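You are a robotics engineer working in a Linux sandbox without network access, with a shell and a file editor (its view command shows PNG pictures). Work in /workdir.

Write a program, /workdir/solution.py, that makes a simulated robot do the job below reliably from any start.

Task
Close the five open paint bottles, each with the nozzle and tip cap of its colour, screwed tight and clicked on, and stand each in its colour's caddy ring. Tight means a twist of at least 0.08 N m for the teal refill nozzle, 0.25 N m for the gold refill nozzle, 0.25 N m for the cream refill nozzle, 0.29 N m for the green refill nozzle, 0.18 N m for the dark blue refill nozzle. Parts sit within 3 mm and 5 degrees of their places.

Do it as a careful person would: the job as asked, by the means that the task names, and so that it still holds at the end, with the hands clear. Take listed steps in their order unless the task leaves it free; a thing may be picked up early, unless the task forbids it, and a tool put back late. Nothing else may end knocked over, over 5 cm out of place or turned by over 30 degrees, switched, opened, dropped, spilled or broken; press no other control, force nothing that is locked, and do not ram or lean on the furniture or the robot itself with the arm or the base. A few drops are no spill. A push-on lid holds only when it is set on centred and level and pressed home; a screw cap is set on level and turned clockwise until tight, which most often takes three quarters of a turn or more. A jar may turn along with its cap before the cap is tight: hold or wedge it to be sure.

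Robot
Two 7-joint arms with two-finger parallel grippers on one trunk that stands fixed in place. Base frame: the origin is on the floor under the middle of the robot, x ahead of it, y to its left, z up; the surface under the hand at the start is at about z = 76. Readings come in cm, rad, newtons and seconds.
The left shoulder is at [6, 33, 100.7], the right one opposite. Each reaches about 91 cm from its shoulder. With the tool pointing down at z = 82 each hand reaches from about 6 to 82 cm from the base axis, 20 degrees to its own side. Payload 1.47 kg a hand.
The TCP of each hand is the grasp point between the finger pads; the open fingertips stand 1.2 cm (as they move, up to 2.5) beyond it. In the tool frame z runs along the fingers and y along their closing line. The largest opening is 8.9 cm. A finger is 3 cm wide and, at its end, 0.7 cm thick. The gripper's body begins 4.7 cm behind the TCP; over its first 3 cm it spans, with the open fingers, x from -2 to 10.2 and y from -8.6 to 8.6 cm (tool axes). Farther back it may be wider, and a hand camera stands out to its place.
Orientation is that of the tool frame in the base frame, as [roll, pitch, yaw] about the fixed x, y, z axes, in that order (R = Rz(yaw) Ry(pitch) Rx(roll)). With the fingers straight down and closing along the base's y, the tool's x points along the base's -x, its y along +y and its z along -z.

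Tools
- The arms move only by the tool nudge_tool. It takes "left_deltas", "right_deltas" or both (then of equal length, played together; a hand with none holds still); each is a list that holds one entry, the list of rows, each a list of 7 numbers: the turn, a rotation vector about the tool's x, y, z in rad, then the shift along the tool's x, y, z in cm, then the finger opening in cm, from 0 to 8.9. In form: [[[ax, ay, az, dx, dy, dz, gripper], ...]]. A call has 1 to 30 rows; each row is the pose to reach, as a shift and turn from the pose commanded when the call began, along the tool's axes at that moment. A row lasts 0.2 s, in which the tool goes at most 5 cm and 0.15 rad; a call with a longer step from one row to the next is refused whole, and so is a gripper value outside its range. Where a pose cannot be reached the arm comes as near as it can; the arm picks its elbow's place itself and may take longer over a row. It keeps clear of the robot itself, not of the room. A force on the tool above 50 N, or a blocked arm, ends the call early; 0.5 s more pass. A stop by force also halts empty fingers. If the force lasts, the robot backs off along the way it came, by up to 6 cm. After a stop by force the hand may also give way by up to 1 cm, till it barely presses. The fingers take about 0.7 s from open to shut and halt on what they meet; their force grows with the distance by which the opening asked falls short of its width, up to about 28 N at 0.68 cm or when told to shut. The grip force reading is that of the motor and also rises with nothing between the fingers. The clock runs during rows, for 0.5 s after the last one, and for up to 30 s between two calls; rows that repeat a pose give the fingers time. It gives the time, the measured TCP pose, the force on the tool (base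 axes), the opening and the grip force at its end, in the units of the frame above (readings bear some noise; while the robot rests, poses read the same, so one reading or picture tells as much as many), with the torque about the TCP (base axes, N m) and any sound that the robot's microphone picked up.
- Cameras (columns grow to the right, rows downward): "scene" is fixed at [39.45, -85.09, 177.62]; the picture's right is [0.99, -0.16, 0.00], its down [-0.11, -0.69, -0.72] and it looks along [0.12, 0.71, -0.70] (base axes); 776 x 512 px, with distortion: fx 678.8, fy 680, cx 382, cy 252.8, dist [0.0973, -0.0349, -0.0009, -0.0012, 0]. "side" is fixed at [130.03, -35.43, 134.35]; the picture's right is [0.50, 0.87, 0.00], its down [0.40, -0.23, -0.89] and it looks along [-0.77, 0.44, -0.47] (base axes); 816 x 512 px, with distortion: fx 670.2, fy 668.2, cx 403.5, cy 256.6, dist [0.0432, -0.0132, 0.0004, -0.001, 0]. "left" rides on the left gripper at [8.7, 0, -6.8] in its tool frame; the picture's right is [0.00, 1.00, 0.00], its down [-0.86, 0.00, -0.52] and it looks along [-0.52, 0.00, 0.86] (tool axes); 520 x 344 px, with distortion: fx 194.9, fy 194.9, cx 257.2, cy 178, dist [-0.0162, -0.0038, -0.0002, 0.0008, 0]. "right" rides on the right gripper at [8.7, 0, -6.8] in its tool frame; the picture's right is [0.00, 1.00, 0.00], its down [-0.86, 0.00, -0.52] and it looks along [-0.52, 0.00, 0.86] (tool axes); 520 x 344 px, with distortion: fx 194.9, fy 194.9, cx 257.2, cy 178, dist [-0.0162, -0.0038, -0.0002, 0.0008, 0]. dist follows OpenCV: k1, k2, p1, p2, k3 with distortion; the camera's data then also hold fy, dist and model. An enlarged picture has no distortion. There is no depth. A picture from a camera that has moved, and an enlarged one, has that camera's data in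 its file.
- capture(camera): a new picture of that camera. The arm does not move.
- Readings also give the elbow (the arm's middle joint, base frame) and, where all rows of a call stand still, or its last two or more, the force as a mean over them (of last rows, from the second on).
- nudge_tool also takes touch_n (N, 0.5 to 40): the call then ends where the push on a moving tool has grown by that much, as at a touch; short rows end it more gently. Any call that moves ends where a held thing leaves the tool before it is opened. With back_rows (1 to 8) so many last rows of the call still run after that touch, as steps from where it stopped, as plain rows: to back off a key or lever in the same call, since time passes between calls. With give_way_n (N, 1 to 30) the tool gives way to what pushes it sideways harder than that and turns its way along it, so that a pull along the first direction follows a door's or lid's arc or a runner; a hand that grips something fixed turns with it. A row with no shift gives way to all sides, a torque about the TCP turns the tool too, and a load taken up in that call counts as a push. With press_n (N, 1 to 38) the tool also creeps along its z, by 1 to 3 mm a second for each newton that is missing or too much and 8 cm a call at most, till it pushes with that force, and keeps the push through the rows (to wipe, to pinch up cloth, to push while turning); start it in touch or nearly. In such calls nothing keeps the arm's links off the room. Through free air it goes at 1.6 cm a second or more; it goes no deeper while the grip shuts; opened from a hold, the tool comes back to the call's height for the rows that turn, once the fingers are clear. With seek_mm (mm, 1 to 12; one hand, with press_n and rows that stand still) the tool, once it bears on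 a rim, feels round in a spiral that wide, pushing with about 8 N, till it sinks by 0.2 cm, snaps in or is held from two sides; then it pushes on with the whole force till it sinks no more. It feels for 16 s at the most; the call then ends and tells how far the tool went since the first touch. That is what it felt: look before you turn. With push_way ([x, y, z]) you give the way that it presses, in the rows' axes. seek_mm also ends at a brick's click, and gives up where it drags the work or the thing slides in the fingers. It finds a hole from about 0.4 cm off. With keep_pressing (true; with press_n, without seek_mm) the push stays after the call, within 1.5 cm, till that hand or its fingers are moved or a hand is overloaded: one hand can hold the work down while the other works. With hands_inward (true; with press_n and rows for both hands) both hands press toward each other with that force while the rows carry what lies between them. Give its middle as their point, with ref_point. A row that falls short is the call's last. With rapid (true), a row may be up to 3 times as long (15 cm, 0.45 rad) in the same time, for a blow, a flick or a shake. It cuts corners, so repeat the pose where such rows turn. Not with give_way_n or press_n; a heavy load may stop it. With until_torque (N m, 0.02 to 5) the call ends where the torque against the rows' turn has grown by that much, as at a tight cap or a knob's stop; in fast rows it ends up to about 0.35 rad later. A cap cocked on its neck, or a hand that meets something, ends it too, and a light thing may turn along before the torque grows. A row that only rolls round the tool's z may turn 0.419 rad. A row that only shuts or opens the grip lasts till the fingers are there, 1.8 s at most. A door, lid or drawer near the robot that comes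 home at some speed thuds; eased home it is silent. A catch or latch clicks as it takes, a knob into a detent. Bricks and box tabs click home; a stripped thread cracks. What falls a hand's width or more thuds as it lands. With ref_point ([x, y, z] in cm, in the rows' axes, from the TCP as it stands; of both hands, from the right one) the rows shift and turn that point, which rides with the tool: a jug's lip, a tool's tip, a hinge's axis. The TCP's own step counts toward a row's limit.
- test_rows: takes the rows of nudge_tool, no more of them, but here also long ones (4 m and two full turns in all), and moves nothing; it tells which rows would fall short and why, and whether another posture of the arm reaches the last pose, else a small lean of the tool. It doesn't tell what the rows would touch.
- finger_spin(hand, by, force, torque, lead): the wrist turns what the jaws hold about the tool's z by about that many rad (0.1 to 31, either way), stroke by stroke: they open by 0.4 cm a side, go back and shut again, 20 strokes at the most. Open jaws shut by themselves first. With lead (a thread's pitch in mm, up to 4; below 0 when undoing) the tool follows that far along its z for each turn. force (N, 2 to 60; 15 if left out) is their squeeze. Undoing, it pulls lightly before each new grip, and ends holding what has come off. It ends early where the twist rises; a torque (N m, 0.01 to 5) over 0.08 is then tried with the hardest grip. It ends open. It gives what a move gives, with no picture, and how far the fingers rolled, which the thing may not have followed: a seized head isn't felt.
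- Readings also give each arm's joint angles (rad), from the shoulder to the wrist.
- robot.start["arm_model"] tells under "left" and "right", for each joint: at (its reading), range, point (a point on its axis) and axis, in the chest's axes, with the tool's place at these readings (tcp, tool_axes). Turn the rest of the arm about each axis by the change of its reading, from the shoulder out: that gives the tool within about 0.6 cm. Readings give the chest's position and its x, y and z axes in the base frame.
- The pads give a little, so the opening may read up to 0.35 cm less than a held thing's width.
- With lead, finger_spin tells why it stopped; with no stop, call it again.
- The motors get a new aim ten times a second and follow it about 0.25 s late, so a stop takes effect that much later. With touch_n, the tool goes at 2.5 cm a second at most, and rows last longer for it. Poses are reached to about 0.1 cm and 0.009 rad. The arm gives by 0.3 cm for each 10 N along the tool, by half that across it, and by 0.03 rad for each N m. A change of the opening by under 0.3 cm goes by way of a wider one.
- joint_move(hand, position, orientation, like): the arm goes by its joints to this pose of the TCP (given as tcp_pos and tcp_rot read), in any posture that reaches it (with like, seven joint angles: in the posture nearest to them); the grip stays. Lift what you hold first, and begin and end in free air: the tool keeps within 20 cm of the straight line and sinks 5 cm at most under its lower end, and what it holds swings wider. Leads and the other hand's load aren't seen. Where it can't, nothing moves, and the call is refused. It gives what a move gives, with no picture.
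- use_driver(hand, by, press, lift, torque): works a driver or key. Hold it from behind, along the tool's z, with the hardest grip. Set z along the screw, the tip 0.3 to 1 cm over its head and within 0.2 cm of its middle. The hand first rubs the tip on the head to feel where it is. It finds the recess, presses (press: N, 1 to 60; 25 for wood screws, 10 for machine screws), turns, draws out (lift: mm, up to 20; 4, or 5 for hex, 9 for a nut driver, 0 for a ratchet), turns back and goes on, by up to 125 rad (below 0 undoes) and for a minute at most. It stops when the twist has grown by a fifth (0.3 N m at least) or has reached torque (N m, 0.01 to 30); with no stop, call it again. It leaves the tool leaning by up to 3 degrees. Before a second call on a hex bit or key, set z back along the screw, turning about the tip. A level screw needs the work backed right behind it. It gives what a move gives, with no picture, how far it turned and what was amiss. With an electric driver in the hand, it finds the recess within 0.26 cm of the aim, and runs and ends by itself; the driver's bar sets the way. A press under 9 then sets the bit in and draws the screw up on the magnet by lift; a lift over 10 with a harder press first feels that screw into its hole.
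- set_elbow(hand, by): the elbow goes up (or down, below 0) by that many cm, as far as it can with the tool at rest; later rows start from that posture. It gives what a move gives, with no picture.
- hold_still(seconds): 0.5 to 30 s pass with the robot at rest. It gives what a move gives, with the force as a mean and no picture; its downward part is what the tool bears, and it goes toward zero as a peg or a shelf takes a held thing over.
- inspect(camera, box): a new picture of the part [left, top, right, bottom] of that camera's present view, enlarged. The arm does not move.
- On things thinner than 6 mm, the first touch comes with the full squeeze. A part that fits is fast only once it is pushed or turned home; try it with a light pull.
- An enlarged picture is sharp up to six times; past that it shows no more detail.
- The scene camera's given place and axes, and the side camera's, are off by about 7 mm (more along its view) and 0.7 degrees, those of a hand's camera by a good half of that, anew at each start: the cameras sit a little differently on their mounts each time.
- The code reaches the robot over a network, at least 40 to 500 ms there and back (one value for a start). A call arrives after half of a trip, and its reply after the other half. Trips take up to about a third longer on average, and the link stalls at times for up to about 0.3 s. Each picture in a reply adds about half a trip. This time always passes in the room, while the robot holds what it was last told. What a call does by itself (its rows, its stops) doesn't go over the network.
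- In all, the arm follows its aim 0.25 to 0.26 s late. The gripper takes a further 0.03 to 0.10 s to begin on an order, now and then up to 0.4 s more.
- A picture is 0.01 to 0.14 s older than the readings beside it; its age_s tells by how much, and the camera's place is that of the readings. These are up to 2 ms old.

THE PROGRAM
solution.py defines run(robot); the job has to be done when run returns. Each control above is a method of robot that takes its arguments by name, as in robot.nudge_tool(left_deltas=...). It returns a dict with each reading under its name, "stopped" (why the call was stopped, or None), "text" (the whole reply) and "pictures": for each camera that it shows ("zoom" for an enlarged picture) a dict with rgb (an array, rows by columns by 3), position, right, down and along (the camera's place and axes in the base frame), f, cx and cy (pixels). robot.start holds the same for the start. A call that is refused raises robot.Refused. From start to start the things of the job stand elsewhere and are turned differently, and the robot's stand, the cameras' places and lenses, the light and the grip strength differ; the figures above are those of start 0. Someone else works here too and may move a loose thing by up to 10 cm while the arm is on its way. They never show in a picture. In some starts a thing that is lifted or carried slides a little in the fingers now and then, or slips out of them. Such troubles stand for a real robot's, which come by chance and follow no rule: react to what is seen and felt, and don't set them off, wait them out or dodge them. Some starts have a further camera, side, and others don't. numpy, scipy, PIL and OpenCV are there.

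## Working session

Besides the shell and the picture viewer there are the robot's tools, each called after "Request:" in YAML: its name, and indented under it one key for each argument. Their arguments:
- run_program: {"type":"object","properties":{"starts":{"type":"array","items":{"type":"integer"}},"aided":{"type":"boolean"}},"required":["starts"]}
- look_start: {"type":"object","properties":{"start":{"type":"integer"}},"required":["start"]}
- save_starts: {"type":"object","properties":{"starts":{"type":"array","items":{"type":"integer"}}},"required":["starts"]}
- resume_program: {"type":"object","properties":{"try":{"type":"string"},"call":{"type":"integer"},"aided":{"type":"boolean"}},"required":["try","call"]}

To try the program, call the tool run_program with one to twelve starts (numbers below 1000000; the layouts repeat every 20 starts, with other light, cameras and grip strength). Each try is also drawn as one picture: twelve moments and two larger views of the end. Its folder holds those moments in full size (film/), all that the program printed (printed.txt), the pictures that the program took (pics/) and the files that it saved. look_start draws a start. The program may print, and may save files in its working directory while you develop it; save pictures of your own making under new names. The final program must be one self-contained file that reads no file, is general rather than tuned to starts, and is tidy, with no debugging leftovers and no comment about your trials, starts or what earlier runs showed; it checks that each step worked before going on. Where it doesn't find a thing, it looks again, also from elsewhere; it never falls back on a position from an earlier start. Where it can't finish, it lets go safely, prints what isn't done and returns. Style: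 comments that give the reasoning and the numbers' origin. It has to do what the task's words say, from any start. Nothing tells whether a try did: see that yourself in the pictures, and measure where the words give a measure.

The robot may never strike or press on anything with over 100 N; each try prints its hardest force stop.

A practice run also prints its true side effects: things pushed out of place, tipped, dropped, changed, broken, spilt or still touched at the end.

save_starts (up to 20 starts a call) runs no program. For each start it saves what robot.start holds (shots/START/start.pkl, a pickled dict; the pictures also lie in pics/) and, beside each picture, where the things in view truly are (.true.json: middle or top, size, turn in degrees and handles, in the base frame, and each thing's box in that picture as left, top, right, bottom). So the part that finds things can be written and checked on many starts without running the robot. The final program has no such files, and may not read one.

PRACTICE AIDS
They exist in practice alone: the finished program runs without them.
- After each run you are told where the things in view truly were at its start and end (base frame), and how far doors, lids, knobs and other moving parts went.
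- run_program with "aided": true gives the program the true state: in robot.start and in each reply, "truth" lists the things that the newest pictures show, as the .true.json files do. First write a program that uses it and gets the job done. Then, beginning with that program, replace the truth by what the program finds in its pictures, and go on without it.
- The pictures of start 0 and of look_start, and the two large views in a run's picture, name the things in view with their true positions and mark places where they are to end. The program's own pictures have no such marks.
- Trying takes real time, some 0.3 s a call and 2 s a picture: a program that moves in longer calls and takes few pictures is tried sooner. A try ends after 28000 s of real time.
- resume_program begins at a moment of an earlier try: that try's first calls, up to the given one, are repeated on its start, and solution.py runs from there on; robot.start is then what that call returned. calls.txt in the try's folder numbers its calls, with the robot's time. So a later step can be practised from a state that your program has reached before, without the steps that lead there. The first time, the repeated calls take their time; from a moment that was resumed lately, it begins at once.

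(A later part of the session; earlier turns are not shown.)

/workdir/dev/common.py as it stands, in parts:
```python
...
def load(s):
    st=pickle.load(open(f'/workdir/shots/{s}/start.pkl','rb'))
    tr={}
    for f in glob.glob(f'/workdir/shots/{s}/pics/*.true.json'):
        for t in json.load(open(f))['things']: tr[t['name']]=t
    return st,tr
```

View /workdir/v/scene0.png

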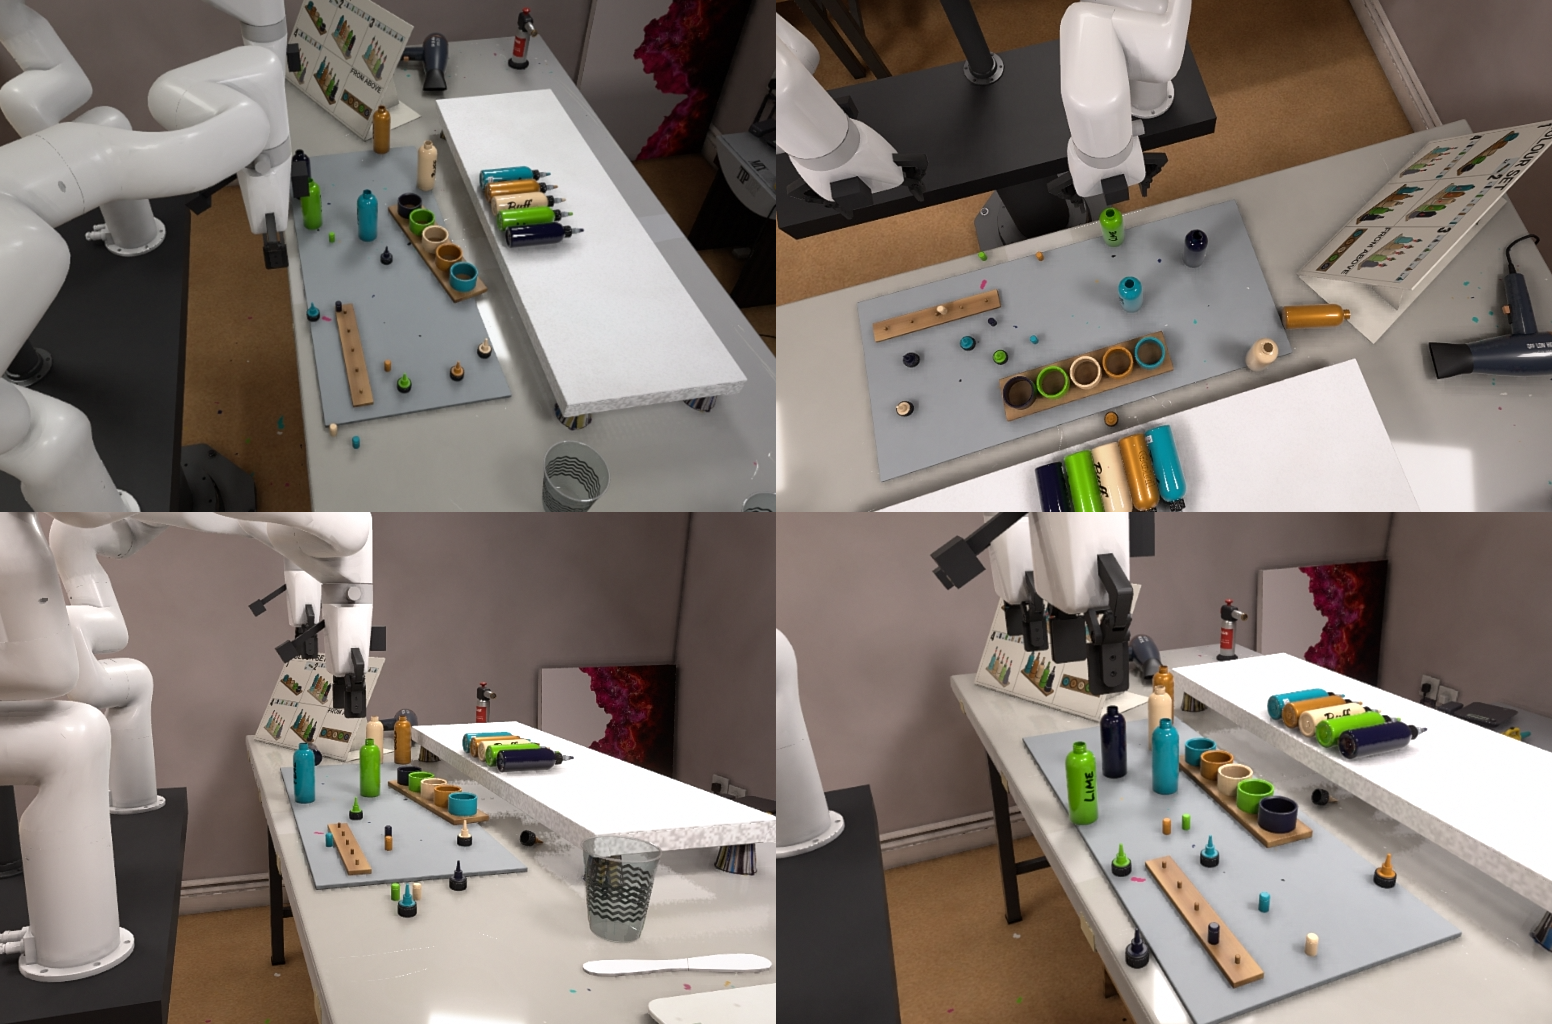

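View /workdir/v/scene4.png

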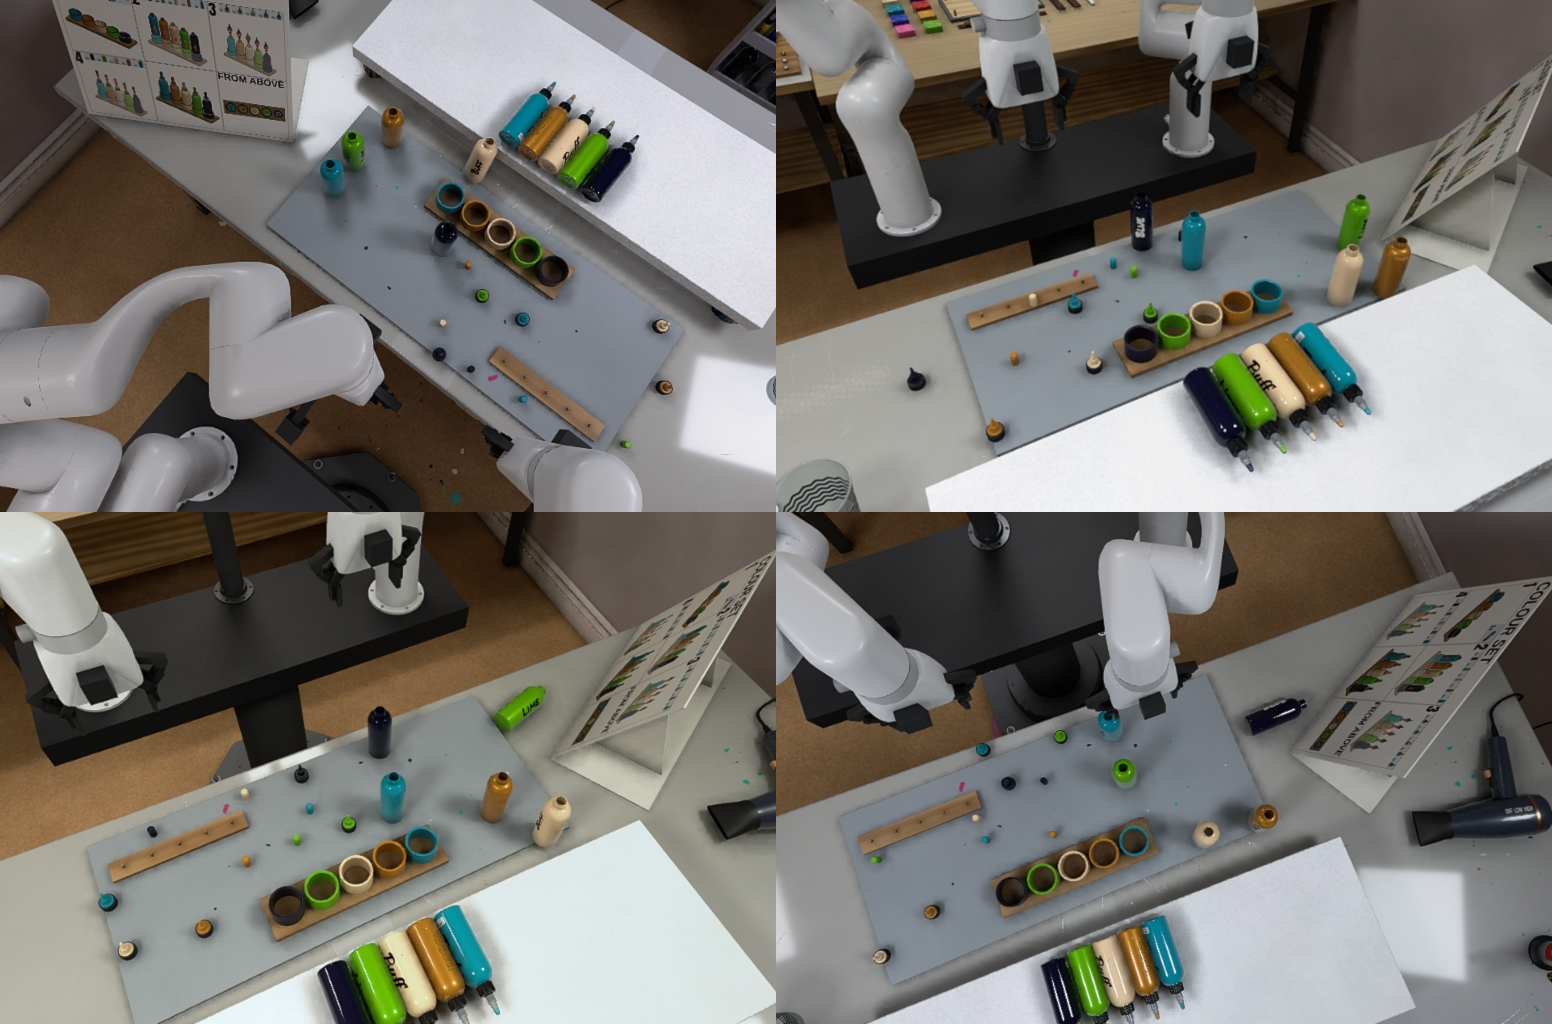

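View /workdir/v/scene12.png

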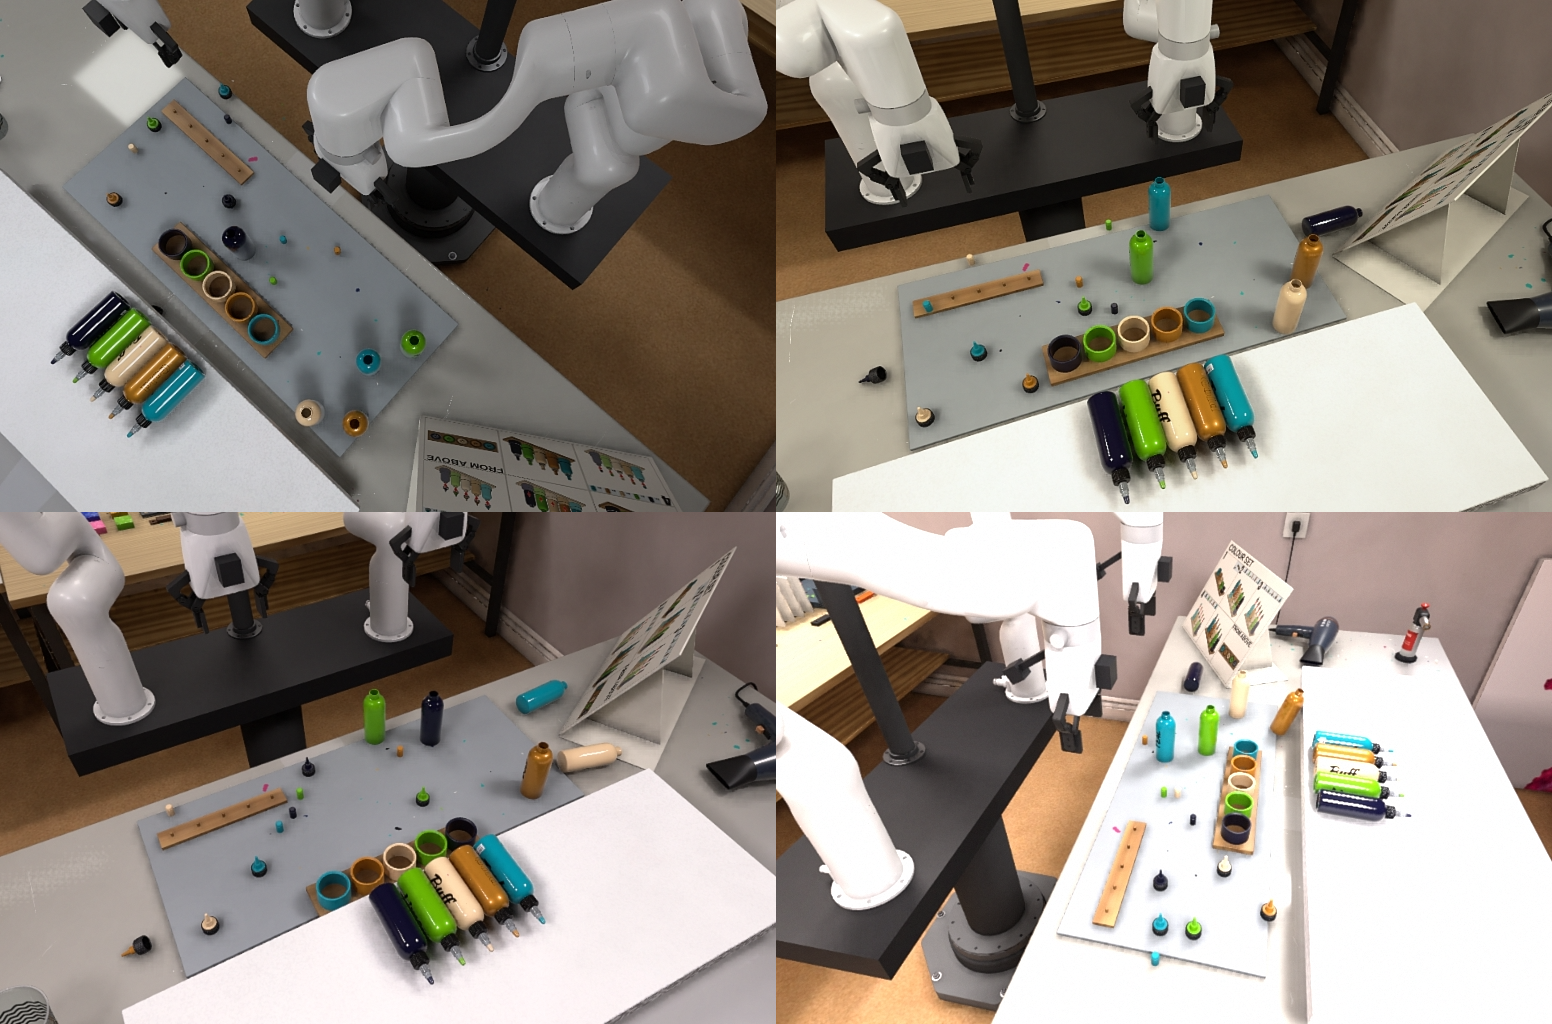

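```bash
cd /workdir; cat > solution.py <<'E'
import numpy as np, pickle
from scipy.spatial.transform import Rotation as Rot
def pose(r,h): return np.array(r[h+'_tcp_pos'],float), Rot.from_euler('xyz',r[h+'_tcp_rot']).as_matrix()
def proj(p,X):
    d=np.array(X)-p['position']; z=d@p['along']
    return p['cx']+p['f']*(d@p['right'])/z, p['cy']+p['f']*(d@p['down'])/z
def run(robot):
    r=robot.start
    print([k for k in r])
    print([m for m in dir(robot) if not m.startswith('_')])
    def move(h,P,R,g):
        nonlocal r
        p,R0=pose(r,h)
        d=R0.T@(np.array(P)-p); w=Rot.from_matrix(R0.T@R).as_rotvec()
        n=int(max(np.linalg.norm(d)/4,np.linalg.norm(w)/.14))+1
        rows=[[*(w*i/n),*(d*i/n),g] for i in range(1,n+1)]
        r=robot.nudge_tool(**{h+'_deltas':[[list(map(float,x)) for x in rows]]})
        print(r['text']); print(list(r), list(r['pictures']))
    D=np.diag([-1.,1,-1])
    def zoom(cam,X,w):
        p=robot.capture(camera=cam)['pictures'][cam]
        u,v=proj(p,X)
        z=robot.inspect(camera=cam,box=[int(u-w),int(v-w*.66),int(u+w),int(v+w*.66)])
        print(z['text']); print({k:(v if k!='rgb' else v.shape) for k,v in z['pictures']['zoom'].items()})
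    z=robot.inspect(camera='scene',box=[270,0,430,140]);print(z['text'])
    zoom('side',[56,22,83],80)
    zoom('side',[56,-17,79],70)
    zoom('side',[90,15,84],100)
    move('right',[50,-17,90],D,8.9)
    zoom('right',[55,-16,79],45)
    move('left',[50,22,100],D,0)
    zoom('left',[56,22,87],45)
    zoom('left',[69,15,79],90)
    zoom('side',[50,22,105],120)
E
```

```text
(no output)
```

Request:
run_program:
  starts: [0]
  aided: true

```text
start 0: the program ran to its end; ended at 13 s after 17 calls; force stops 0; side effects: none; picture: runs/002_start0/film.png
truly, at the start (base frame, cm): bottle caddy middle [69.4, 15.6, 79.0], turned 105.0 degrees; teal refill bottle middle [56.0, 22.1, 82.9], turned -92.0 degrees; gold refill bottle middle [64.5, 53.0, 82.9], turned -89.0 degrees; cream refill bottle middle [72.3, 37.0, 82.9], turned 41.0 degrees; green refill bottle middle [44.6, 27.9, 82.9], turned 81.0 degrees; dark blue refill bottle middle [43.5, 38.3, 82.9], turned -29.0 degrees; teal refill nozzle middle [42.0, 0.9, 78.9], turned -135.0 degrees; teal tip cap middle [46.2, -27.2, 77.1], turned 78.0 degrees; gold refill nozzle middle [65.9, -17.1, 78.9], turned -105.0 degrees; gold tip cap middle [53.9, -13.6, 77.9], turned 42.0 degrees; cream refill nozzle middle [72.1, -13.1, 78.9], turned -113.0 degrees; cream tip cap middle [42.8, -24.3, 77.1], turned 93.0 degrees; green refill nozzle middle [56.1, -18.0, 78.9], turned -137.0 degrees; green tip cap middle [48.1, 21.7, 77.9], turned -177.0 degrees; dark blue refill nozzle middle [58.7, 13.7, 78.9], turned 145.0 degrees; dark blue tip cap middle [47.0, 1.2, 78.7], turned -12.0 degrees
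truly, at the end (base frame, cm): bottle caddy middle [69.4, 15.6, 79.0], turned 105.0 degrees; teal refill bottle middle [56.0, 22.1, 82.9], turned -92.0 degrees; gold refill bottle middle [64.5, 53.0, 82.9], turned -89.0 degrees; cream refill bottle middle [72.3, 37.0, 82.9], turned 41.0 degrees; green refill bottle middle [44.6, 27.9, 82.9], turned 81.0 degrees; dark blue refill bottle middle [43.5, 38.3, 82.9], turned -29.0 degrees; teal refill nozzle middle [42.0, 0.9, 78.9], turned -135.0 degrees; teal tip cap middle [46.2, -27.2, 77.1], turned 78.0 degrees; gold refill nozzle middle [65.9, -17.1, 78.9], turned -105.0 degrees; gold tip cap middle [53.9, -13.6, 77.9], turned 42.0 degrees; cream refill nozzle middle [72.1, -13.1, 78.9], turned -113.0 degrees; cream tip cap middle [42.8, -24.3, 77.1], turned 93.0 degrees; green refill nozzle middle [56.1, -18.0, 78.9], turned -137.0 degrees; green tip cap middle [48.1, 21.7, 77.9], turned -177.0 degrees; dark blue refill nozzle middle [58.7, 13.7, 78.9], turned 145.0 degrees; dark blue tip cap middle [47.0, 1.2, 78.7], turned -12.0 degrees
f", 'chest position', 'chest axes', 'truth', 'pictures'] []
5.76 times; it has an f, cx and cy of its own
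{'position': array([ 41.45, -16.78,  96.87]), 'right': array([-3.e-04,  1.e+00,  8.e-04]), 'down': array([ 8.557e-01, -2.000e-04,  5.174e-01]), 'along': array([ 5.174e-01,  8.000e-04, -8.557e-01]), 'f': 1123.3, 'cx': 226.5, 'cy': 57.8, 'age_s': 0.04, 'rgb': (347, 520, 3)}
t: 9.8
left_tcp_pos: [50.16, 21.64, 100.19]
left_tcp_rot: [3.14, 0.0, 3.142]
left_contact_force: [0.4, 0.0, -0.7]
left_torque: [0.03, 0.01, -0.01]
left_finger_gap: 0.0
left_grasp_force: 23.0
left_joint angles: [0.625, -0.07, -0.363, 2.014, -0.028, 1.194, -2.868]
left_elbow: [9.28, 32.78, 130.32]
right_tcp_pos: [50.16, -16.71, 90.14]
right_tcp_rot: [3.142, 0.0, 3.141]
right_contact_force: [0.7, -0.2, -0.1]
right_torque: [0.02, 0.01, 0.0]
right_finger_gap: 8.87
right_grasp_force: 0.2
right_joint angles: [0.901, 0.094, -0.559, 2.143, 0.063, 0.92, -2.834]
right_elbow: [12.68, -29.15, 129.78]
left joints allow a turn about the tool's z of: [0.175, -5.934]
chest position: [-0.01, -0.01, 100.71]
chest axes: [[1.0, -0.0001, 0.0], [0.0001, 1.0, 0.0], [0.0, 0.0, 1.0]]
['stopped', 'text', 't', 'left_tcp_pos', 'left_tcp_rot', 'left_contact_force', 'left_torque', 'left_finger_gap', 'left_grasp_force', 'left_joint angles', 'left_elbow', 'right_tcp_pos', 'right_tcp_rot', 'right_contact_force', 'right_torque', 'right_finger_gap', 'right_grasp_force', 'right_joint angles', 'right_elbow', "left joints allow a turn about the tool's z of", 'chest position', 'chest axes', 'truth', 'pictures'] []
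5.77 times; it has an f, cx and cy of its own
{'position': array([ 41.37,  21.71, 107.  ]), 'right': array([-2.0e-04,  1.0e+00,  1.6e-03]), 'down': array([ 8.553e-01, -7.000e-04,  5.182e-01]), 'along': array([ 0.5182,  0.0015, -0.8553]), 'f': 1124.4, 'cx': 249.7, 'cy': 77.8, 'age_s': 0.047, 'rgb': (347, 520, 3)}
2.85 times; it has an f, cx and cy of its own
{'position': array([ 41.38,  21.71, 107.  ]), 'right': array([-2.0e-04,  1.0e+00,  1.7e-03]), 'down': array([ 8.553e-01, -8.000e-04,  5.181e-01]), 'along': array([ 0.5181,  0.0016, -0.8553]), 'f': 555.8, 'cx': 362.9, 'cy': 39.9, 'age_s': 0.042, 'rgb': (347, 520, 3)}
3.23 times; it has an f, cx and cy of its own
{'position': array([130.03, -35.43, 134.35]), 'right': array([0.4971, 0.8677, 0.    ]), 'down': array([ 0.4037, -0.2313, -0.8852]), 'along': array([-0.7681,  0.44  , -0.4653]), 'f': 2166.7, 'cx': 193.5, 'cy': 680.1, 'age_s': 0.032, 'rgb': (510, 816, 3)}
```

```bash
cd /workdir/runs/002_start0; ls . pics film; head -c 2500 printed.txt; cat calls.txt | cut -c1-200
```

```text
.:
calls.txt
film
film.png
pics
printed.txt
solution.py

film:
00_0s.png
01_0s.png
02_7s.png
03_7s.png
04_7s.png
05_7s.png
06_13s.png
07_13s.png
08_13s.png
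09_13s.png
10_13s.png
11_13s.png

pics:
000_left.json
000_left.png
000_right.json
000_right.png
000_scene.json
000_scene.png
000_side.json
000_side.png
001_zoom.json
001_zoom.png
002_side.json
002_side.png
003_zoom.json
003_zoom.png
004_side.json
004_side.png
005_zoom.json
005_zoom.png
006_side.json
006_side.png
007_zoom.json
007_zoom.png
010_right.json
010_right.png
011_zoom.json
011_zoom.png
013_left.json
013_left.png
014_zoom.json
014_zoom.png
015_left.json
015_left.png
016_zoom.json
016_zoom.png
017_side.json
017_side.png
019_zoom.json
019_zoom.png
['stopped', 'text', 't', 'left_tcp_pos', 'left_tcp_rot', 'left_contact_force', 'left_torque', 'left_finger_gap', 'left_grasp_force', 'left_joint angles', 'left_elbow', 'right_tcp_pos', 'right_tcp_rot', 'right_contact_force', 'right_torque', 'right_finger_gap', 'right_grasp_force', 'right_joint angles', 'right_elbow', 'chest position', 'chest axes', 'truth', 'pictures', 'arm_model']
['Refused', 'start']
3.75 times; it has an f, cx and cy of its own
4.84 times; it has an f, cx and cy of its own
{'position': array([130.03, -35.43, 134.35]), 'right': array([0.4971, 0.8677, 0.    ]), 'down': array([ 0.4037, -0.2313, -0.8852]), 'along': array([-0.7681,  0.44  , -0.4653]), 'f': 3246.8, 'cx': 13.7, 'cy': 187.3, 'age_s': 0.052, 'rgb': (510, 816, 3)}
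5.54 times; it has an f, cx and cy of its own
{'position': array([130.03, -35.43, 134.35]), 'right': array([0.4971, 0.8677, 0.    ]), 'down': array([ 0.4037, -0.2313, -0.8852]), 'along': array([-0.7681,  0.44  , -0.4653]), 'f': 3709.8, 'cx': 1258.3, 'cy': -349.9, 'age_s': 0.037, 'rgb': (510, 816, 3)}
3.86 times; it has an f, cx and cy of its own
{'position': array([130.03, -35.43, 134.35]), 'right': array([0.4971, 0.8677, 0.    ]), 'down': array([ 0.4037, -0.2313, -0.8852]), 'along': array([-0.7681,  0.44  , -0.4653]), 'f': 2590.2, 'cx': -392.5, 'cy': -309.1, 'age_s': 0.032, 'rgb': (510, 816, 3)}
t: 6.8
left_tcp_pos: [39.28, 24.5, 108.69]
left_tcp_rot: [-3.142, 0.0, 3.142]
left_contact_force: [0.2, 0.3, -0.8]
left_torque: [0.02, -0.03, -0.01]
left_finger_gap: 8.85
left_grasp_force: 0.0
left_joint angles: [0.613, -0.476, -0.274, 2.129, -0.126, 1.473, -2.763]
left_elbow: [-0.64, 39.13, 128.92]
right_tcp_pos: [50.15, -16.69, 90.13]
right_tcp_rot: [3.142, 0.0, 3.141]
right_contact_force: [0.0, -0.7, -0.5]
right_torque: [0.0, 0.02, -0.03]
right_finger_gap: 8.87
right_grasp_force: 0.0
right_joint angles: [0.902, 0.094, -0.559, 2.143, 0.063, 0.92, -2.834]
right_elbow: [12.68, -28.94, 129.57]
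right joints allow a turn about the tool's z of: [6.283, -0.175]
chest position: [-0.01, -0.01, 100.71]
chest axes: [[1.0, 0.0, 0.0], [0.0, 1.0, 0.0], [0.0, 0.0, 1.0]]
['stopped', 'text', 't', 'left_tcp_pos', 'left_tcp_rot', 'left_contact_force', 'left_torque', 'left_finger_gap', 'left_grasp_force', 'left_joint angles', 'left_elbow', 'right_tcp_pos', 'right_tcp_rot', 'right_contact_force', 'right_torque', 'right_finger_gap', 'right_grasp_force', 'right_joint angles', 'right_elbow', "right joints allow a turn about the tool's z of", 'chest 1 0.4 s inspect
2 0.9 s capture
3 1.5 s inspect
4 2.0 s capture
5 2.5 s inspect
6 3.1 s capture
7 3.6 s inspect
8 6.8 s nudge_tool
9 7.2 s capture
10 7.7 s inspect
11 9.8 s nudge_tool
12 10.1 s capture
13 10.6 s inspect
14 11.2 s capture
15 11.8 s inspect
16 12.3 s capture
17 12.9 s inspect
```

```bash
cd /workdir; cat > dev/tile.py <<'E'
import sys, numpy as np
from PIL import Image, ImageDraw
def tile(files,out,cols=2,w=None,label=True):
    ims=[Image.open(f).convert('RGB') if isinstance(f,str) else Image.fromarray(f) for f in files]
    if w: ims=[i.resize((w,int(i.height*w/i.width)),Image.LANCZOS) for i in ims]
    W=max(i.width for i in ims); H=max(i.height for i in ims)
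    o=Image.new('RGB',(W*cols,H*((len(ims)+cols-1)//cols)))
    for k,i in enumerate(ims):
        o.paste(i,(k%cols*W,k//cols*H))
        if label and isinstance(files[k],str): ImageDraw.Draw(o).text((k%cols*W+3,k//cols*H+3),files[k].split('/')[-1],fill=(255,0,0))
    o.save(out)
if __name__=='__main__':
    tile(sys.argv[4:],sys.argv[1],int(sys.argv[2]),int(sys.argv[3]) or None)
E
P=runs/002_start0/pics; python3 dev/tile.py v/a.png 2 0 $P/001_zoom.png $P/003_zoom.png $P/005_zoom.png $P/019_zoom.png;  python3 dev/tile.py v/b.png 3 0 $P/010_right.png $P/011_zoom.png $P/013_left.png $P/014_zoom.png $P/016_zoom.png
```

```text
(no output)
```

View /workdir/v/a.png

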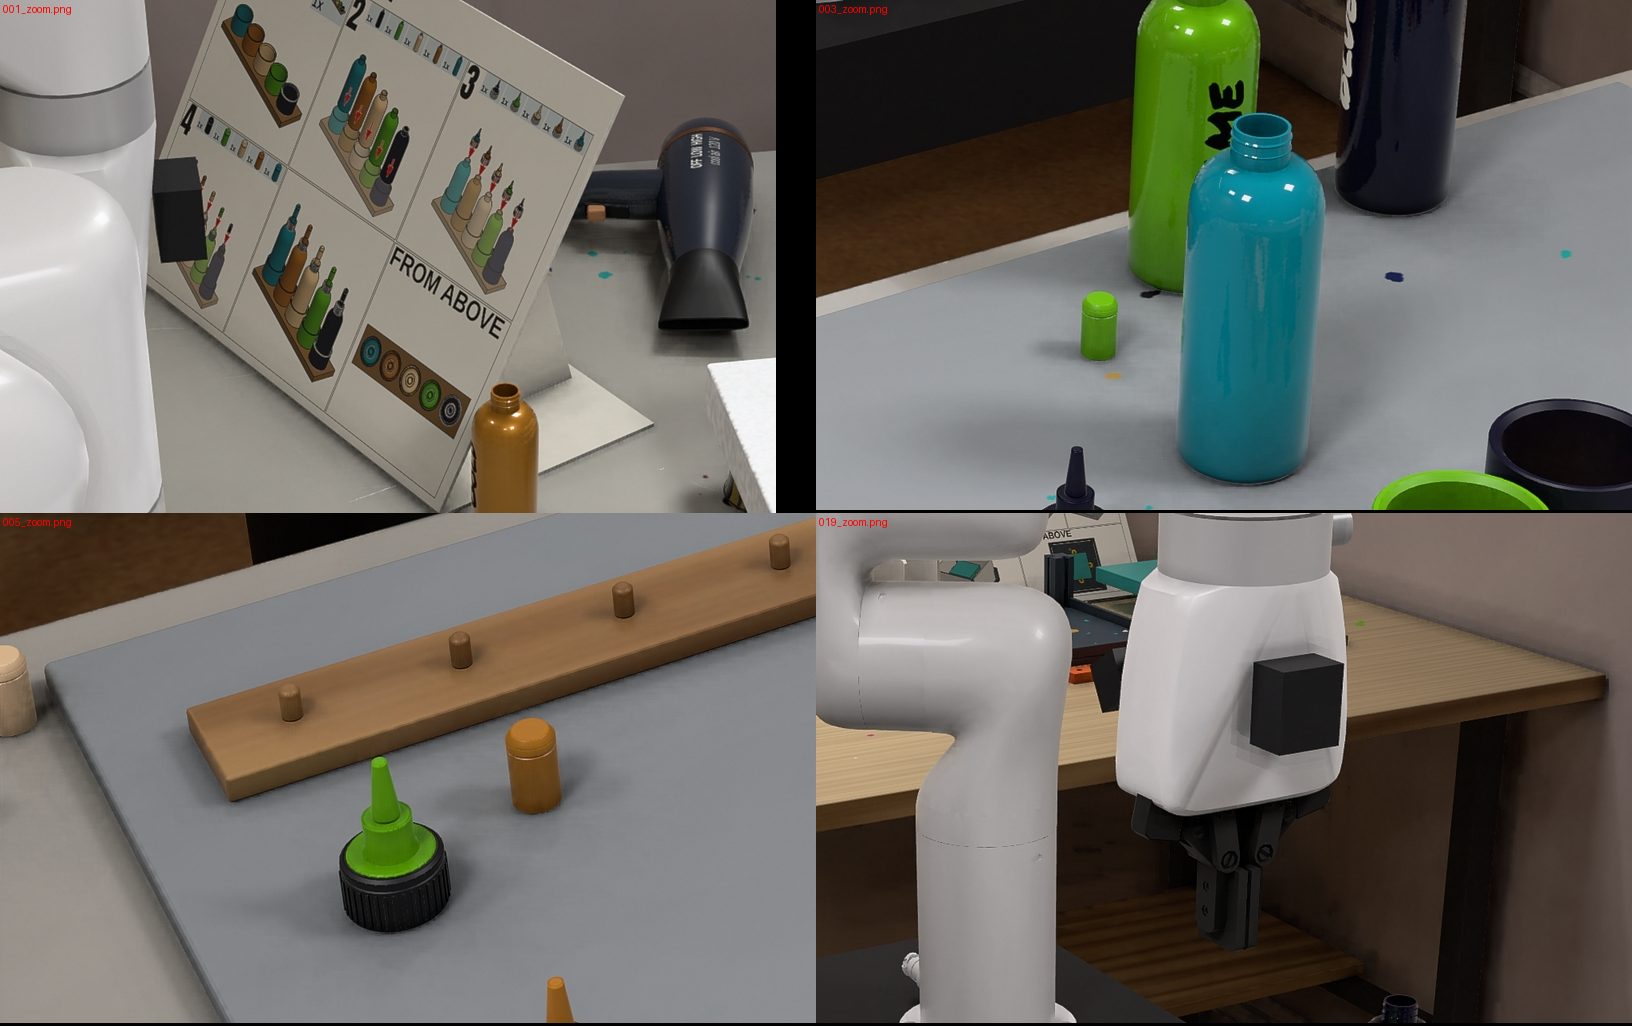

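View /workdir/v/b.png

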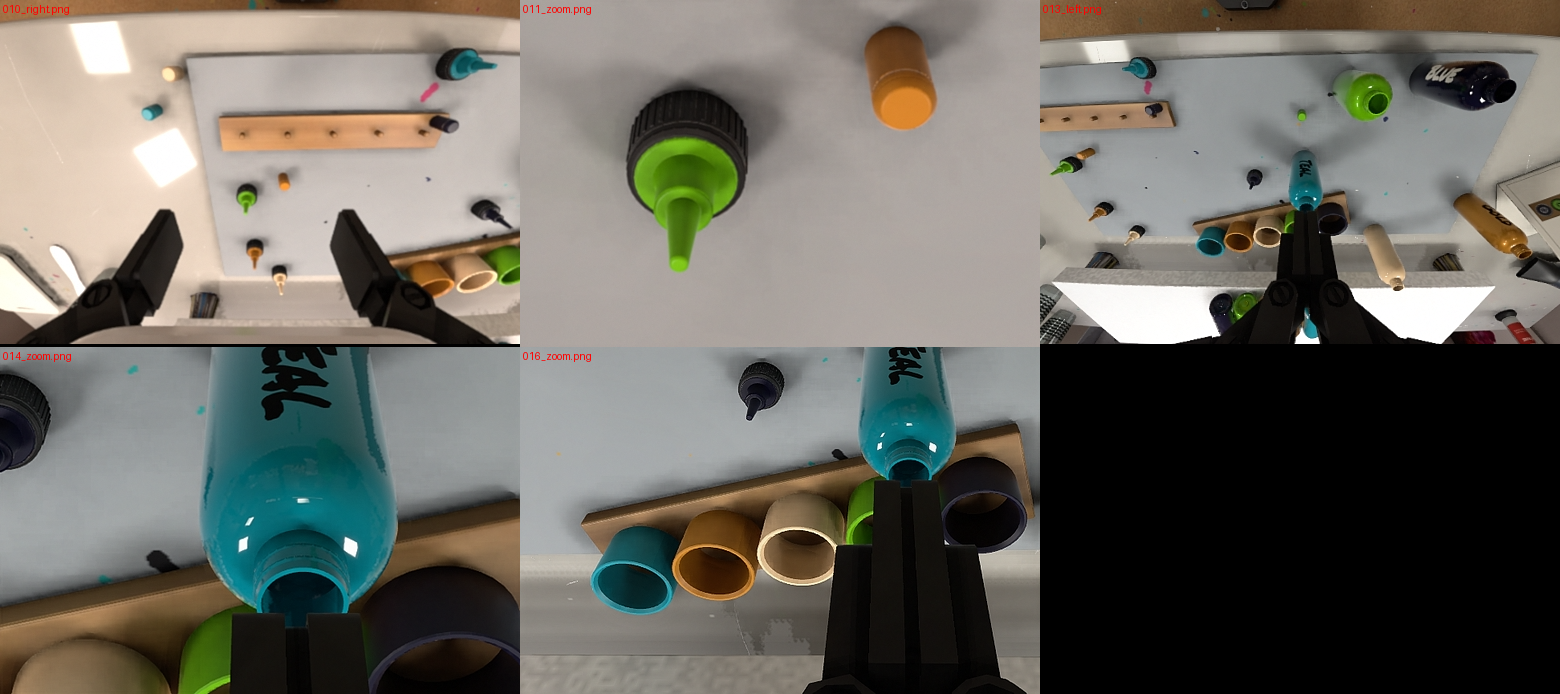

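```bash
cd /workdir
cat > dev/exp_base.py <<'E'
import numpy as np, pickle, time
from scipy.spatial.transform import Rotation as Rot
def rv(v): return Rot.from_rotvec(v).as_matrix()
def Rz(a): return rv([0,0,a])
D=np.diag([-1.,1,-1])
def proj(p,X):
    d=np.array(X)-p['position']; z=d@p['along']
    return p['cx']+p['f']*(d@p['right'])/z, p['cy']+p['f']*(d@p['down'])/z
class B:
    def __init__(s,robot):
        s.robot=robot; s.r=robot.start; s.g={h:s.r[h+'_finger_gap'] for h in('left','right')}; s.log=[]; s.pics=[]
        s.cam={c:p for c,p in s.r['pictures'].items()}
    def pose(s,h): return np.array(s.r[h+'_tcp_pos'],float), Rot.from_euler('xyz',s.r[h+'_tcp_rot']).as_matrix()
    def call(s,name,**k):
        r=getattr(s.robot,name)(**k)
        if 'left_tcp_pos' in r: s.r=r
        s.log.append((name,k,{a:b for a,b in r.items() if a!='pictures'}))
        return r
    def show(s,h,tag=''):
        r=s.r; print(tag,h,'t',r['t'],r[h+'_tcp_pos'],r[h+'_tcp_rot'],'F',r[h+'_contact_force'],'T',r[h+'_torque'],'gap',r[h+'_finger_gap'],r[h+'_grasp_force'],'q',r[h+'_joint angles'],'STOP' if r['stopped'] else '',r['stopped'] or '')
    def rows(s,h,P,R,g,step=4,ang=.14):
        p,R0=s.pose(h)
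        d=R0.T@(np.array(P)-p); w=Rot.from_matrix(R0.T@R).as_rotvec()
        n=int(max(np.linalg.norm(d)/step,np.linalg.norm(w)/ang))+1
        return [list(map(float,[*(w*i/n),*(d*i/n),g])) for i in range(1,n+1)]
    def move(s,h,P,R=None,g=None,step=4,hold=0,**k):
        if g is not None: s.g[h]=min(g,8.9)
        if R is None: R=s.pose(h)[1]
        rows=s.rows(h,P,R,s.g[h],step)
        if len(rows)>30:
            s.call('nudge_tool',**{h+'_deltas':[rows[:30]]},**k); return s.move(h,P,R,g,step,hold,**k)
        rows=(rows+[rows[-1]]*hold)[:30]
        r=s.call('nudge_tool',**{h+'_deltas':[rows]},**k)
        p,R1=s.pose(h); s.show(h,'err %s %.4f'%(np.round(p-P,2),np.linalg.norm(Rot.from_matrix(R1.T@R).as_rotvec())))
        return r
    def grip(s,h,g):
        s.g[h]=g; r=s.call('nudge_tool',**{h+'_deltas':[[[0,0,0,0,0,0,g]]]}); s.show(h,'grip'); return r
    def shot(s,cam,X=None,w=60,tag=''):
        if X is None: r=s.call('capture',camera=cam); p=r['pictures'][cam]; s.cam[cam]=p
        else:
            p=s.cam[cam]
            if cam in('left','right'):
                t,R=s.pose(cam); p=dict(p,position=t+R@[8.7,0,-6.8],right=R[:,1],down=R@[-.8557,0,-.5174],along=R@[-.5174,0,.8557])
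            u,v=proj(p,X); H,W=p['rgb'].shape[:2]; hh=w*H/W
            u=np.clip(u,w,W-w); v=np.clip(v,hh,H-hh)
            r=s.call('inspect',camera=cam,box=[int(u-w),int(v-hh),int(u+w),int(v+hh)]); p=r['pictures']['zoom']
        s.pics.append(dict(p,cam=cam,tag=tag,left=s.pose('left'),right_pose=s.pose('right'),gap={h:s.r[h+'_finger_gap'] for h in s.g},truth=r.get('truth')))
        return p
    def save(s):
        pickle.dump((s.log,s.pics),open('log.pkl','wb'))
E
cat > dev/e2.py <<'E'
def run(robot):
    b=B(robot); t0=time.time()
    try:
        for h in('left','right'): b.show(h)
        p,R=b.pose('right')
        b.call('nudge_tool',right_deltas=[[[0,0,0,0,0,0,8.9]]]); b.show('right','zero')
        b.call('nudge_tool',right_deltas=[[[0,0,0,-4,0,0,8.9]]]); b.show('right','4x')
        b.call('hold_still',seconds=1); b.show('right','still')
        b.call('nudge_tool',right_deltas=[[[0,0,0,4,0,0,8.9]]]); b.show('right','back')
        for i in range(3): b.move('right',[50,-17,100],D)
        for i in range(2): b.move('right',[50.1,-17,100],D)
        # gripper silhouettes from side cam
        C=np.array(b.cam['side']['position']); P=np.array([55,-20,108.])
        v=(C-P)/np.linalg.norm(C-P); y=np.cross([0,0,1],v); y/=np.linalg.norm(y)
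        R=np.c_[-v,y,np.cross(-v,y)]
        b.move('right',P,R); b.move('right',P,R)
        for g in(8.9,5.5,2.5,0):
            b.grip('right',g); b.shot('side',P-R[:,2]*5,150,'front%.1f'%g)
        R2=R@Rz(np.pi/2)
        b.move('right',P,R2,g=5.5); b.move('right',P,R2)
        b.shot('side',P-R[:,2]*9,200,'side')
        b.shot('side',P-R[:,2]*2,90,'sidez')
        # calibration views
        for P,R in [([52,-15,100],D),([50,-5,98],Rz(-1.2)@D),([58,-15,98],Rz(-2.6)@D),([45,-25,95],Rz(-.6)@rv([0,-.5,0])@D),([55,-28,95],rv([.5,0,0])@D)]:
            b.move('right',P,R,g=8.9); b.shot('right',tag='cal')
            b.shot('right',[56.1,-18,79],45,'nozzle'); b.shot('right',[69.4,15.6,80],110,'caddy')
    finally:
        print('real',time.time()-t0); b.save()
E
cat dev/exp_base.py dev/e2.py > solution.py
```

```text
(no output)
```

Request:
run_program:
  starts: [0]

```text
start 0: the program ran to its end; ended at 51 s after 43 calls; force stops 0; side effects: none; picture: runs/003_start0/film.png
truly, at the start (base frame, cm): bottle caddy middle [69.4, 15.6, 79.0], turned 105.0 degrees; teal refill bottle middle [56.0, 22.1, 82.9], turned -92.0 degrees; gold refill bottle middle [64.5, 53.0, 82.9], turned -89.0 degrees; cream refill bottle middle [72.3, 37.0, 82.9], turned 41.0 degrees; green refill bottle middle [44.6, 27.9, 82.9], turned 81.0 degrees; dark blue refill bottle middle [43.5, 38.3, 82.9], turned -29.0 degrees; teal refill nozzle middle [42.0, 0.9, 78.9], turned -135.0 degrees; teal tip cap middle [46.2, -27.2, 77.1], turned 78.0 degrees; gold refill nozzle middle [65.9, -17.1, 78.9], turned -105.0 degrees; gold tip cap middle [53.9, -13.6, 77.9], turned 42.0 degrees; cream refill nozzle middle [72.1, -13.1, 78.9], turned -113.0 degrees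; cream tip cap middle [42.8, -24.3, 77.1], turned 93.0 degrees; green refill nozzle middle [56.1, -18.0, 78.9], turned -137.0 degrees; green tip cap middle [48.1, 21.7, 77.9], turned -177.0 degrees; dark blue refill nozzle middle [58.7, 13.7, 78.9], turned 145.0 degrees; dark blue tip cap middle [47.0, 1.2, 78.7], turned -12.0 degrees
truly, at the end (base frame, cm): bottle caddy middle [69.4, 15.6, 79.0], turned 105.0 degrees; teal refill bottle middle [56.0, 22.1, 82.9], turned -92.0 degrees; gold refill bottle middle [64.5, 53.0, 82.9], turned -89.0 degrees; cream refill bottle middle [72.3, 37.0, 82.9], turned 41.0 degrees; green refill bottle middle [44.6, 27.9, 82.9], turned 81.0 degrees; dark blue refill bottle middle [43.5, 38.3, 82.9], turned -29.0 degrees; teal refill nozzle middle [42.0, 0.9, 78.9], turned -135.0 degrees; teal tip cap middle [46.2, -27.2, 77.1], turned 78.0 degrees; gold refill nozzle middle [65.9, -17.1, 78.9], turned -105.0 degrees; gold tip cap middle [53.9, -13.6, 77.9], turned 42.0 degrees; cream refill nozzle middle [72.1, -13.1, 78.9], turned -113.0 degrees; cream tip cap middle [42.8, -24.3, 77.1], turned 93.0 degrees; green refill nozzle middle [56.1, -18.0, 78.9], turned -137.0 degrees; green tip cap middle [48.1, 21.7, 77.9], turned -177.0 degrees; dark blue refill nozzle middle [58.7, 13.7, 78.9], turned 145.0 degrees; dark blue tip cap middle [47.0, 1.2, 78.7], turned -12.0 degrees
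t 13.2 [54.7, -20.17, 108.33] [3.136, 0.332, 2.941] F [0.3, -0.7, -0.8] T [0.02, -0.04, 0.02] gap 8.87 0.0 q [0.869, -0.171, -0.503, 1.962, -0.29, 1.058, -2.473]  
err [ 0.04  0.08 -0.07] 0.0039 right t 14.3 [55.04, -19.92, 107.93] [-3.138, 0.331, 2.938] F [-0.1, -0.3, -0.1] T [-0.02, 0.01, 0.02] gap 8.87 0.0 q [0.869, -0.15, -0.503, 1.955, -0.288, 1.052, -2.468]  
grip right t 15.4 [55.01, -19.89, 107.9] [-3.138, 0.331, 2.939] F [0.6, 0.0, 0.3] T [-0.01, 0.02, -0.03] gap 8.87 0.1 q [0.869, -0.15, -0.503, 1.955, -0.288, 1.052, -2.468]  
grip right t 17.4 [55.02, -19.89, 107.9] [-3.138, 0.331, 2.939] F [0.3, 0.2, -0.2] T [0.02, -0.01, -0.02] gap 5.48 0.1 q [0.869, -0.15, -0.503, 1.955, -0.288, 1.052, -2.468]  
grip right t 19.4 [55.02, -19.89, 107.9] [-3.138, 0.331, 2.939] F [0.1, 0.3, -0.2] T [-0.01, -0.02, -0.01] gap 2.46 0.0 q [0.869, -0.15, -0.503, 1.955, -0.288, 1.052, -2.468]  
grip right t 21.2 [55.02, -19.89, 107.9] [-3.138, 0.331, 2.939] F [-0.3, 0.8, -0.7] T [0.03, 0.0, -0.01] gap 0.0 22.8 q [0.869, -0.15, -0.503, 1.955, -0.288, 1.052, -2.468]  
err [ 0.16 -0.02 -0.2 ] 0.0062 right t 25.0 [55.16, -20.02, 107.8] [2.808, -0.003, 1.363] F [-0.4, 0.1, -0.7] T [-0.04, -0.01, -0.03] gap 5.5 0.1 q [0.721, -0.141, -0.372, 1.962, -0.257, 1.037, -0.918]  
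err [-0.02  0.02 -0.05] 0.0063 right t 26.1 [54.98, -19.98, 107.95] [2.813, 0.004, 1.372] F [0.1, -0.2, 1.5] T [-0.03, 0.03, 0.02] gap 5.5 0.1 q [0.723, -0.141, -0.37, 1.955, -0.257, 1.049, -0.927]  
err [-0.01  0.07  0.03] 0.0021 right t 30.6 [51.99, -14.93, 100.03] [-3.142, -0.002, -3.142] F [1.2, 0.2, -0.4] T [-0.04, 0.0, 0.05] gap 8.87 0.0 q [0.77, 0.068, -0.408, 1.871, 0.03, 1.21, -2.789]  
err [-0.04 -0.08  0.  ] 0.0042 right t 34.8 [49.96, -5.08, 98.0] [-3.14, 0.003, 1.944] F [-0.2, -0.3, -0.1] T [0.0, 0.04, -0.04] gap 8.87 0.2 q [0.887, 0.173, -0.346, 1.803, 0.061, 1.178, -1.422]  
err [ 0.06 -0.04 -0.04] 0.0064 right t 39.4 [58.06, -15.04, 97.96] [-3.136, -0.003, 0.541] F [0.4, -0.3, 1.0] T [0.0, -0.05, -0.01] gap 8.87 0.0 q [0.834, 0.305, -0.585, 1.672, 0.183, 1.216, -0.333]  
err [-0.04  0.03  0.26] 0.0051 right t 44.9 [44.96, -24.97, 95.26] [3.142, 0.504, 2.545] F [1.0, -0.8, -0.5] T [-0.06, 0.02, -0.02] gap 8.87 0.1 q [0.929, -0.461, -0.506, 2.564, -0.869, 0.908, -1.576]  
err [ 0.2   0.09 -0.17] 0.0062 right t 49.0 [55.2, -27.91, 94.83] [2.639, 0.0, 3.136] F [0.6, -0.3, -0.4] T [-0.01, -0.02, 0.02] gap 8.87 0.0 q [1.754, -0.801, -1.588, 2.007, -0.349, 1.061, -2.847]  
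real 54.622533082962036
```

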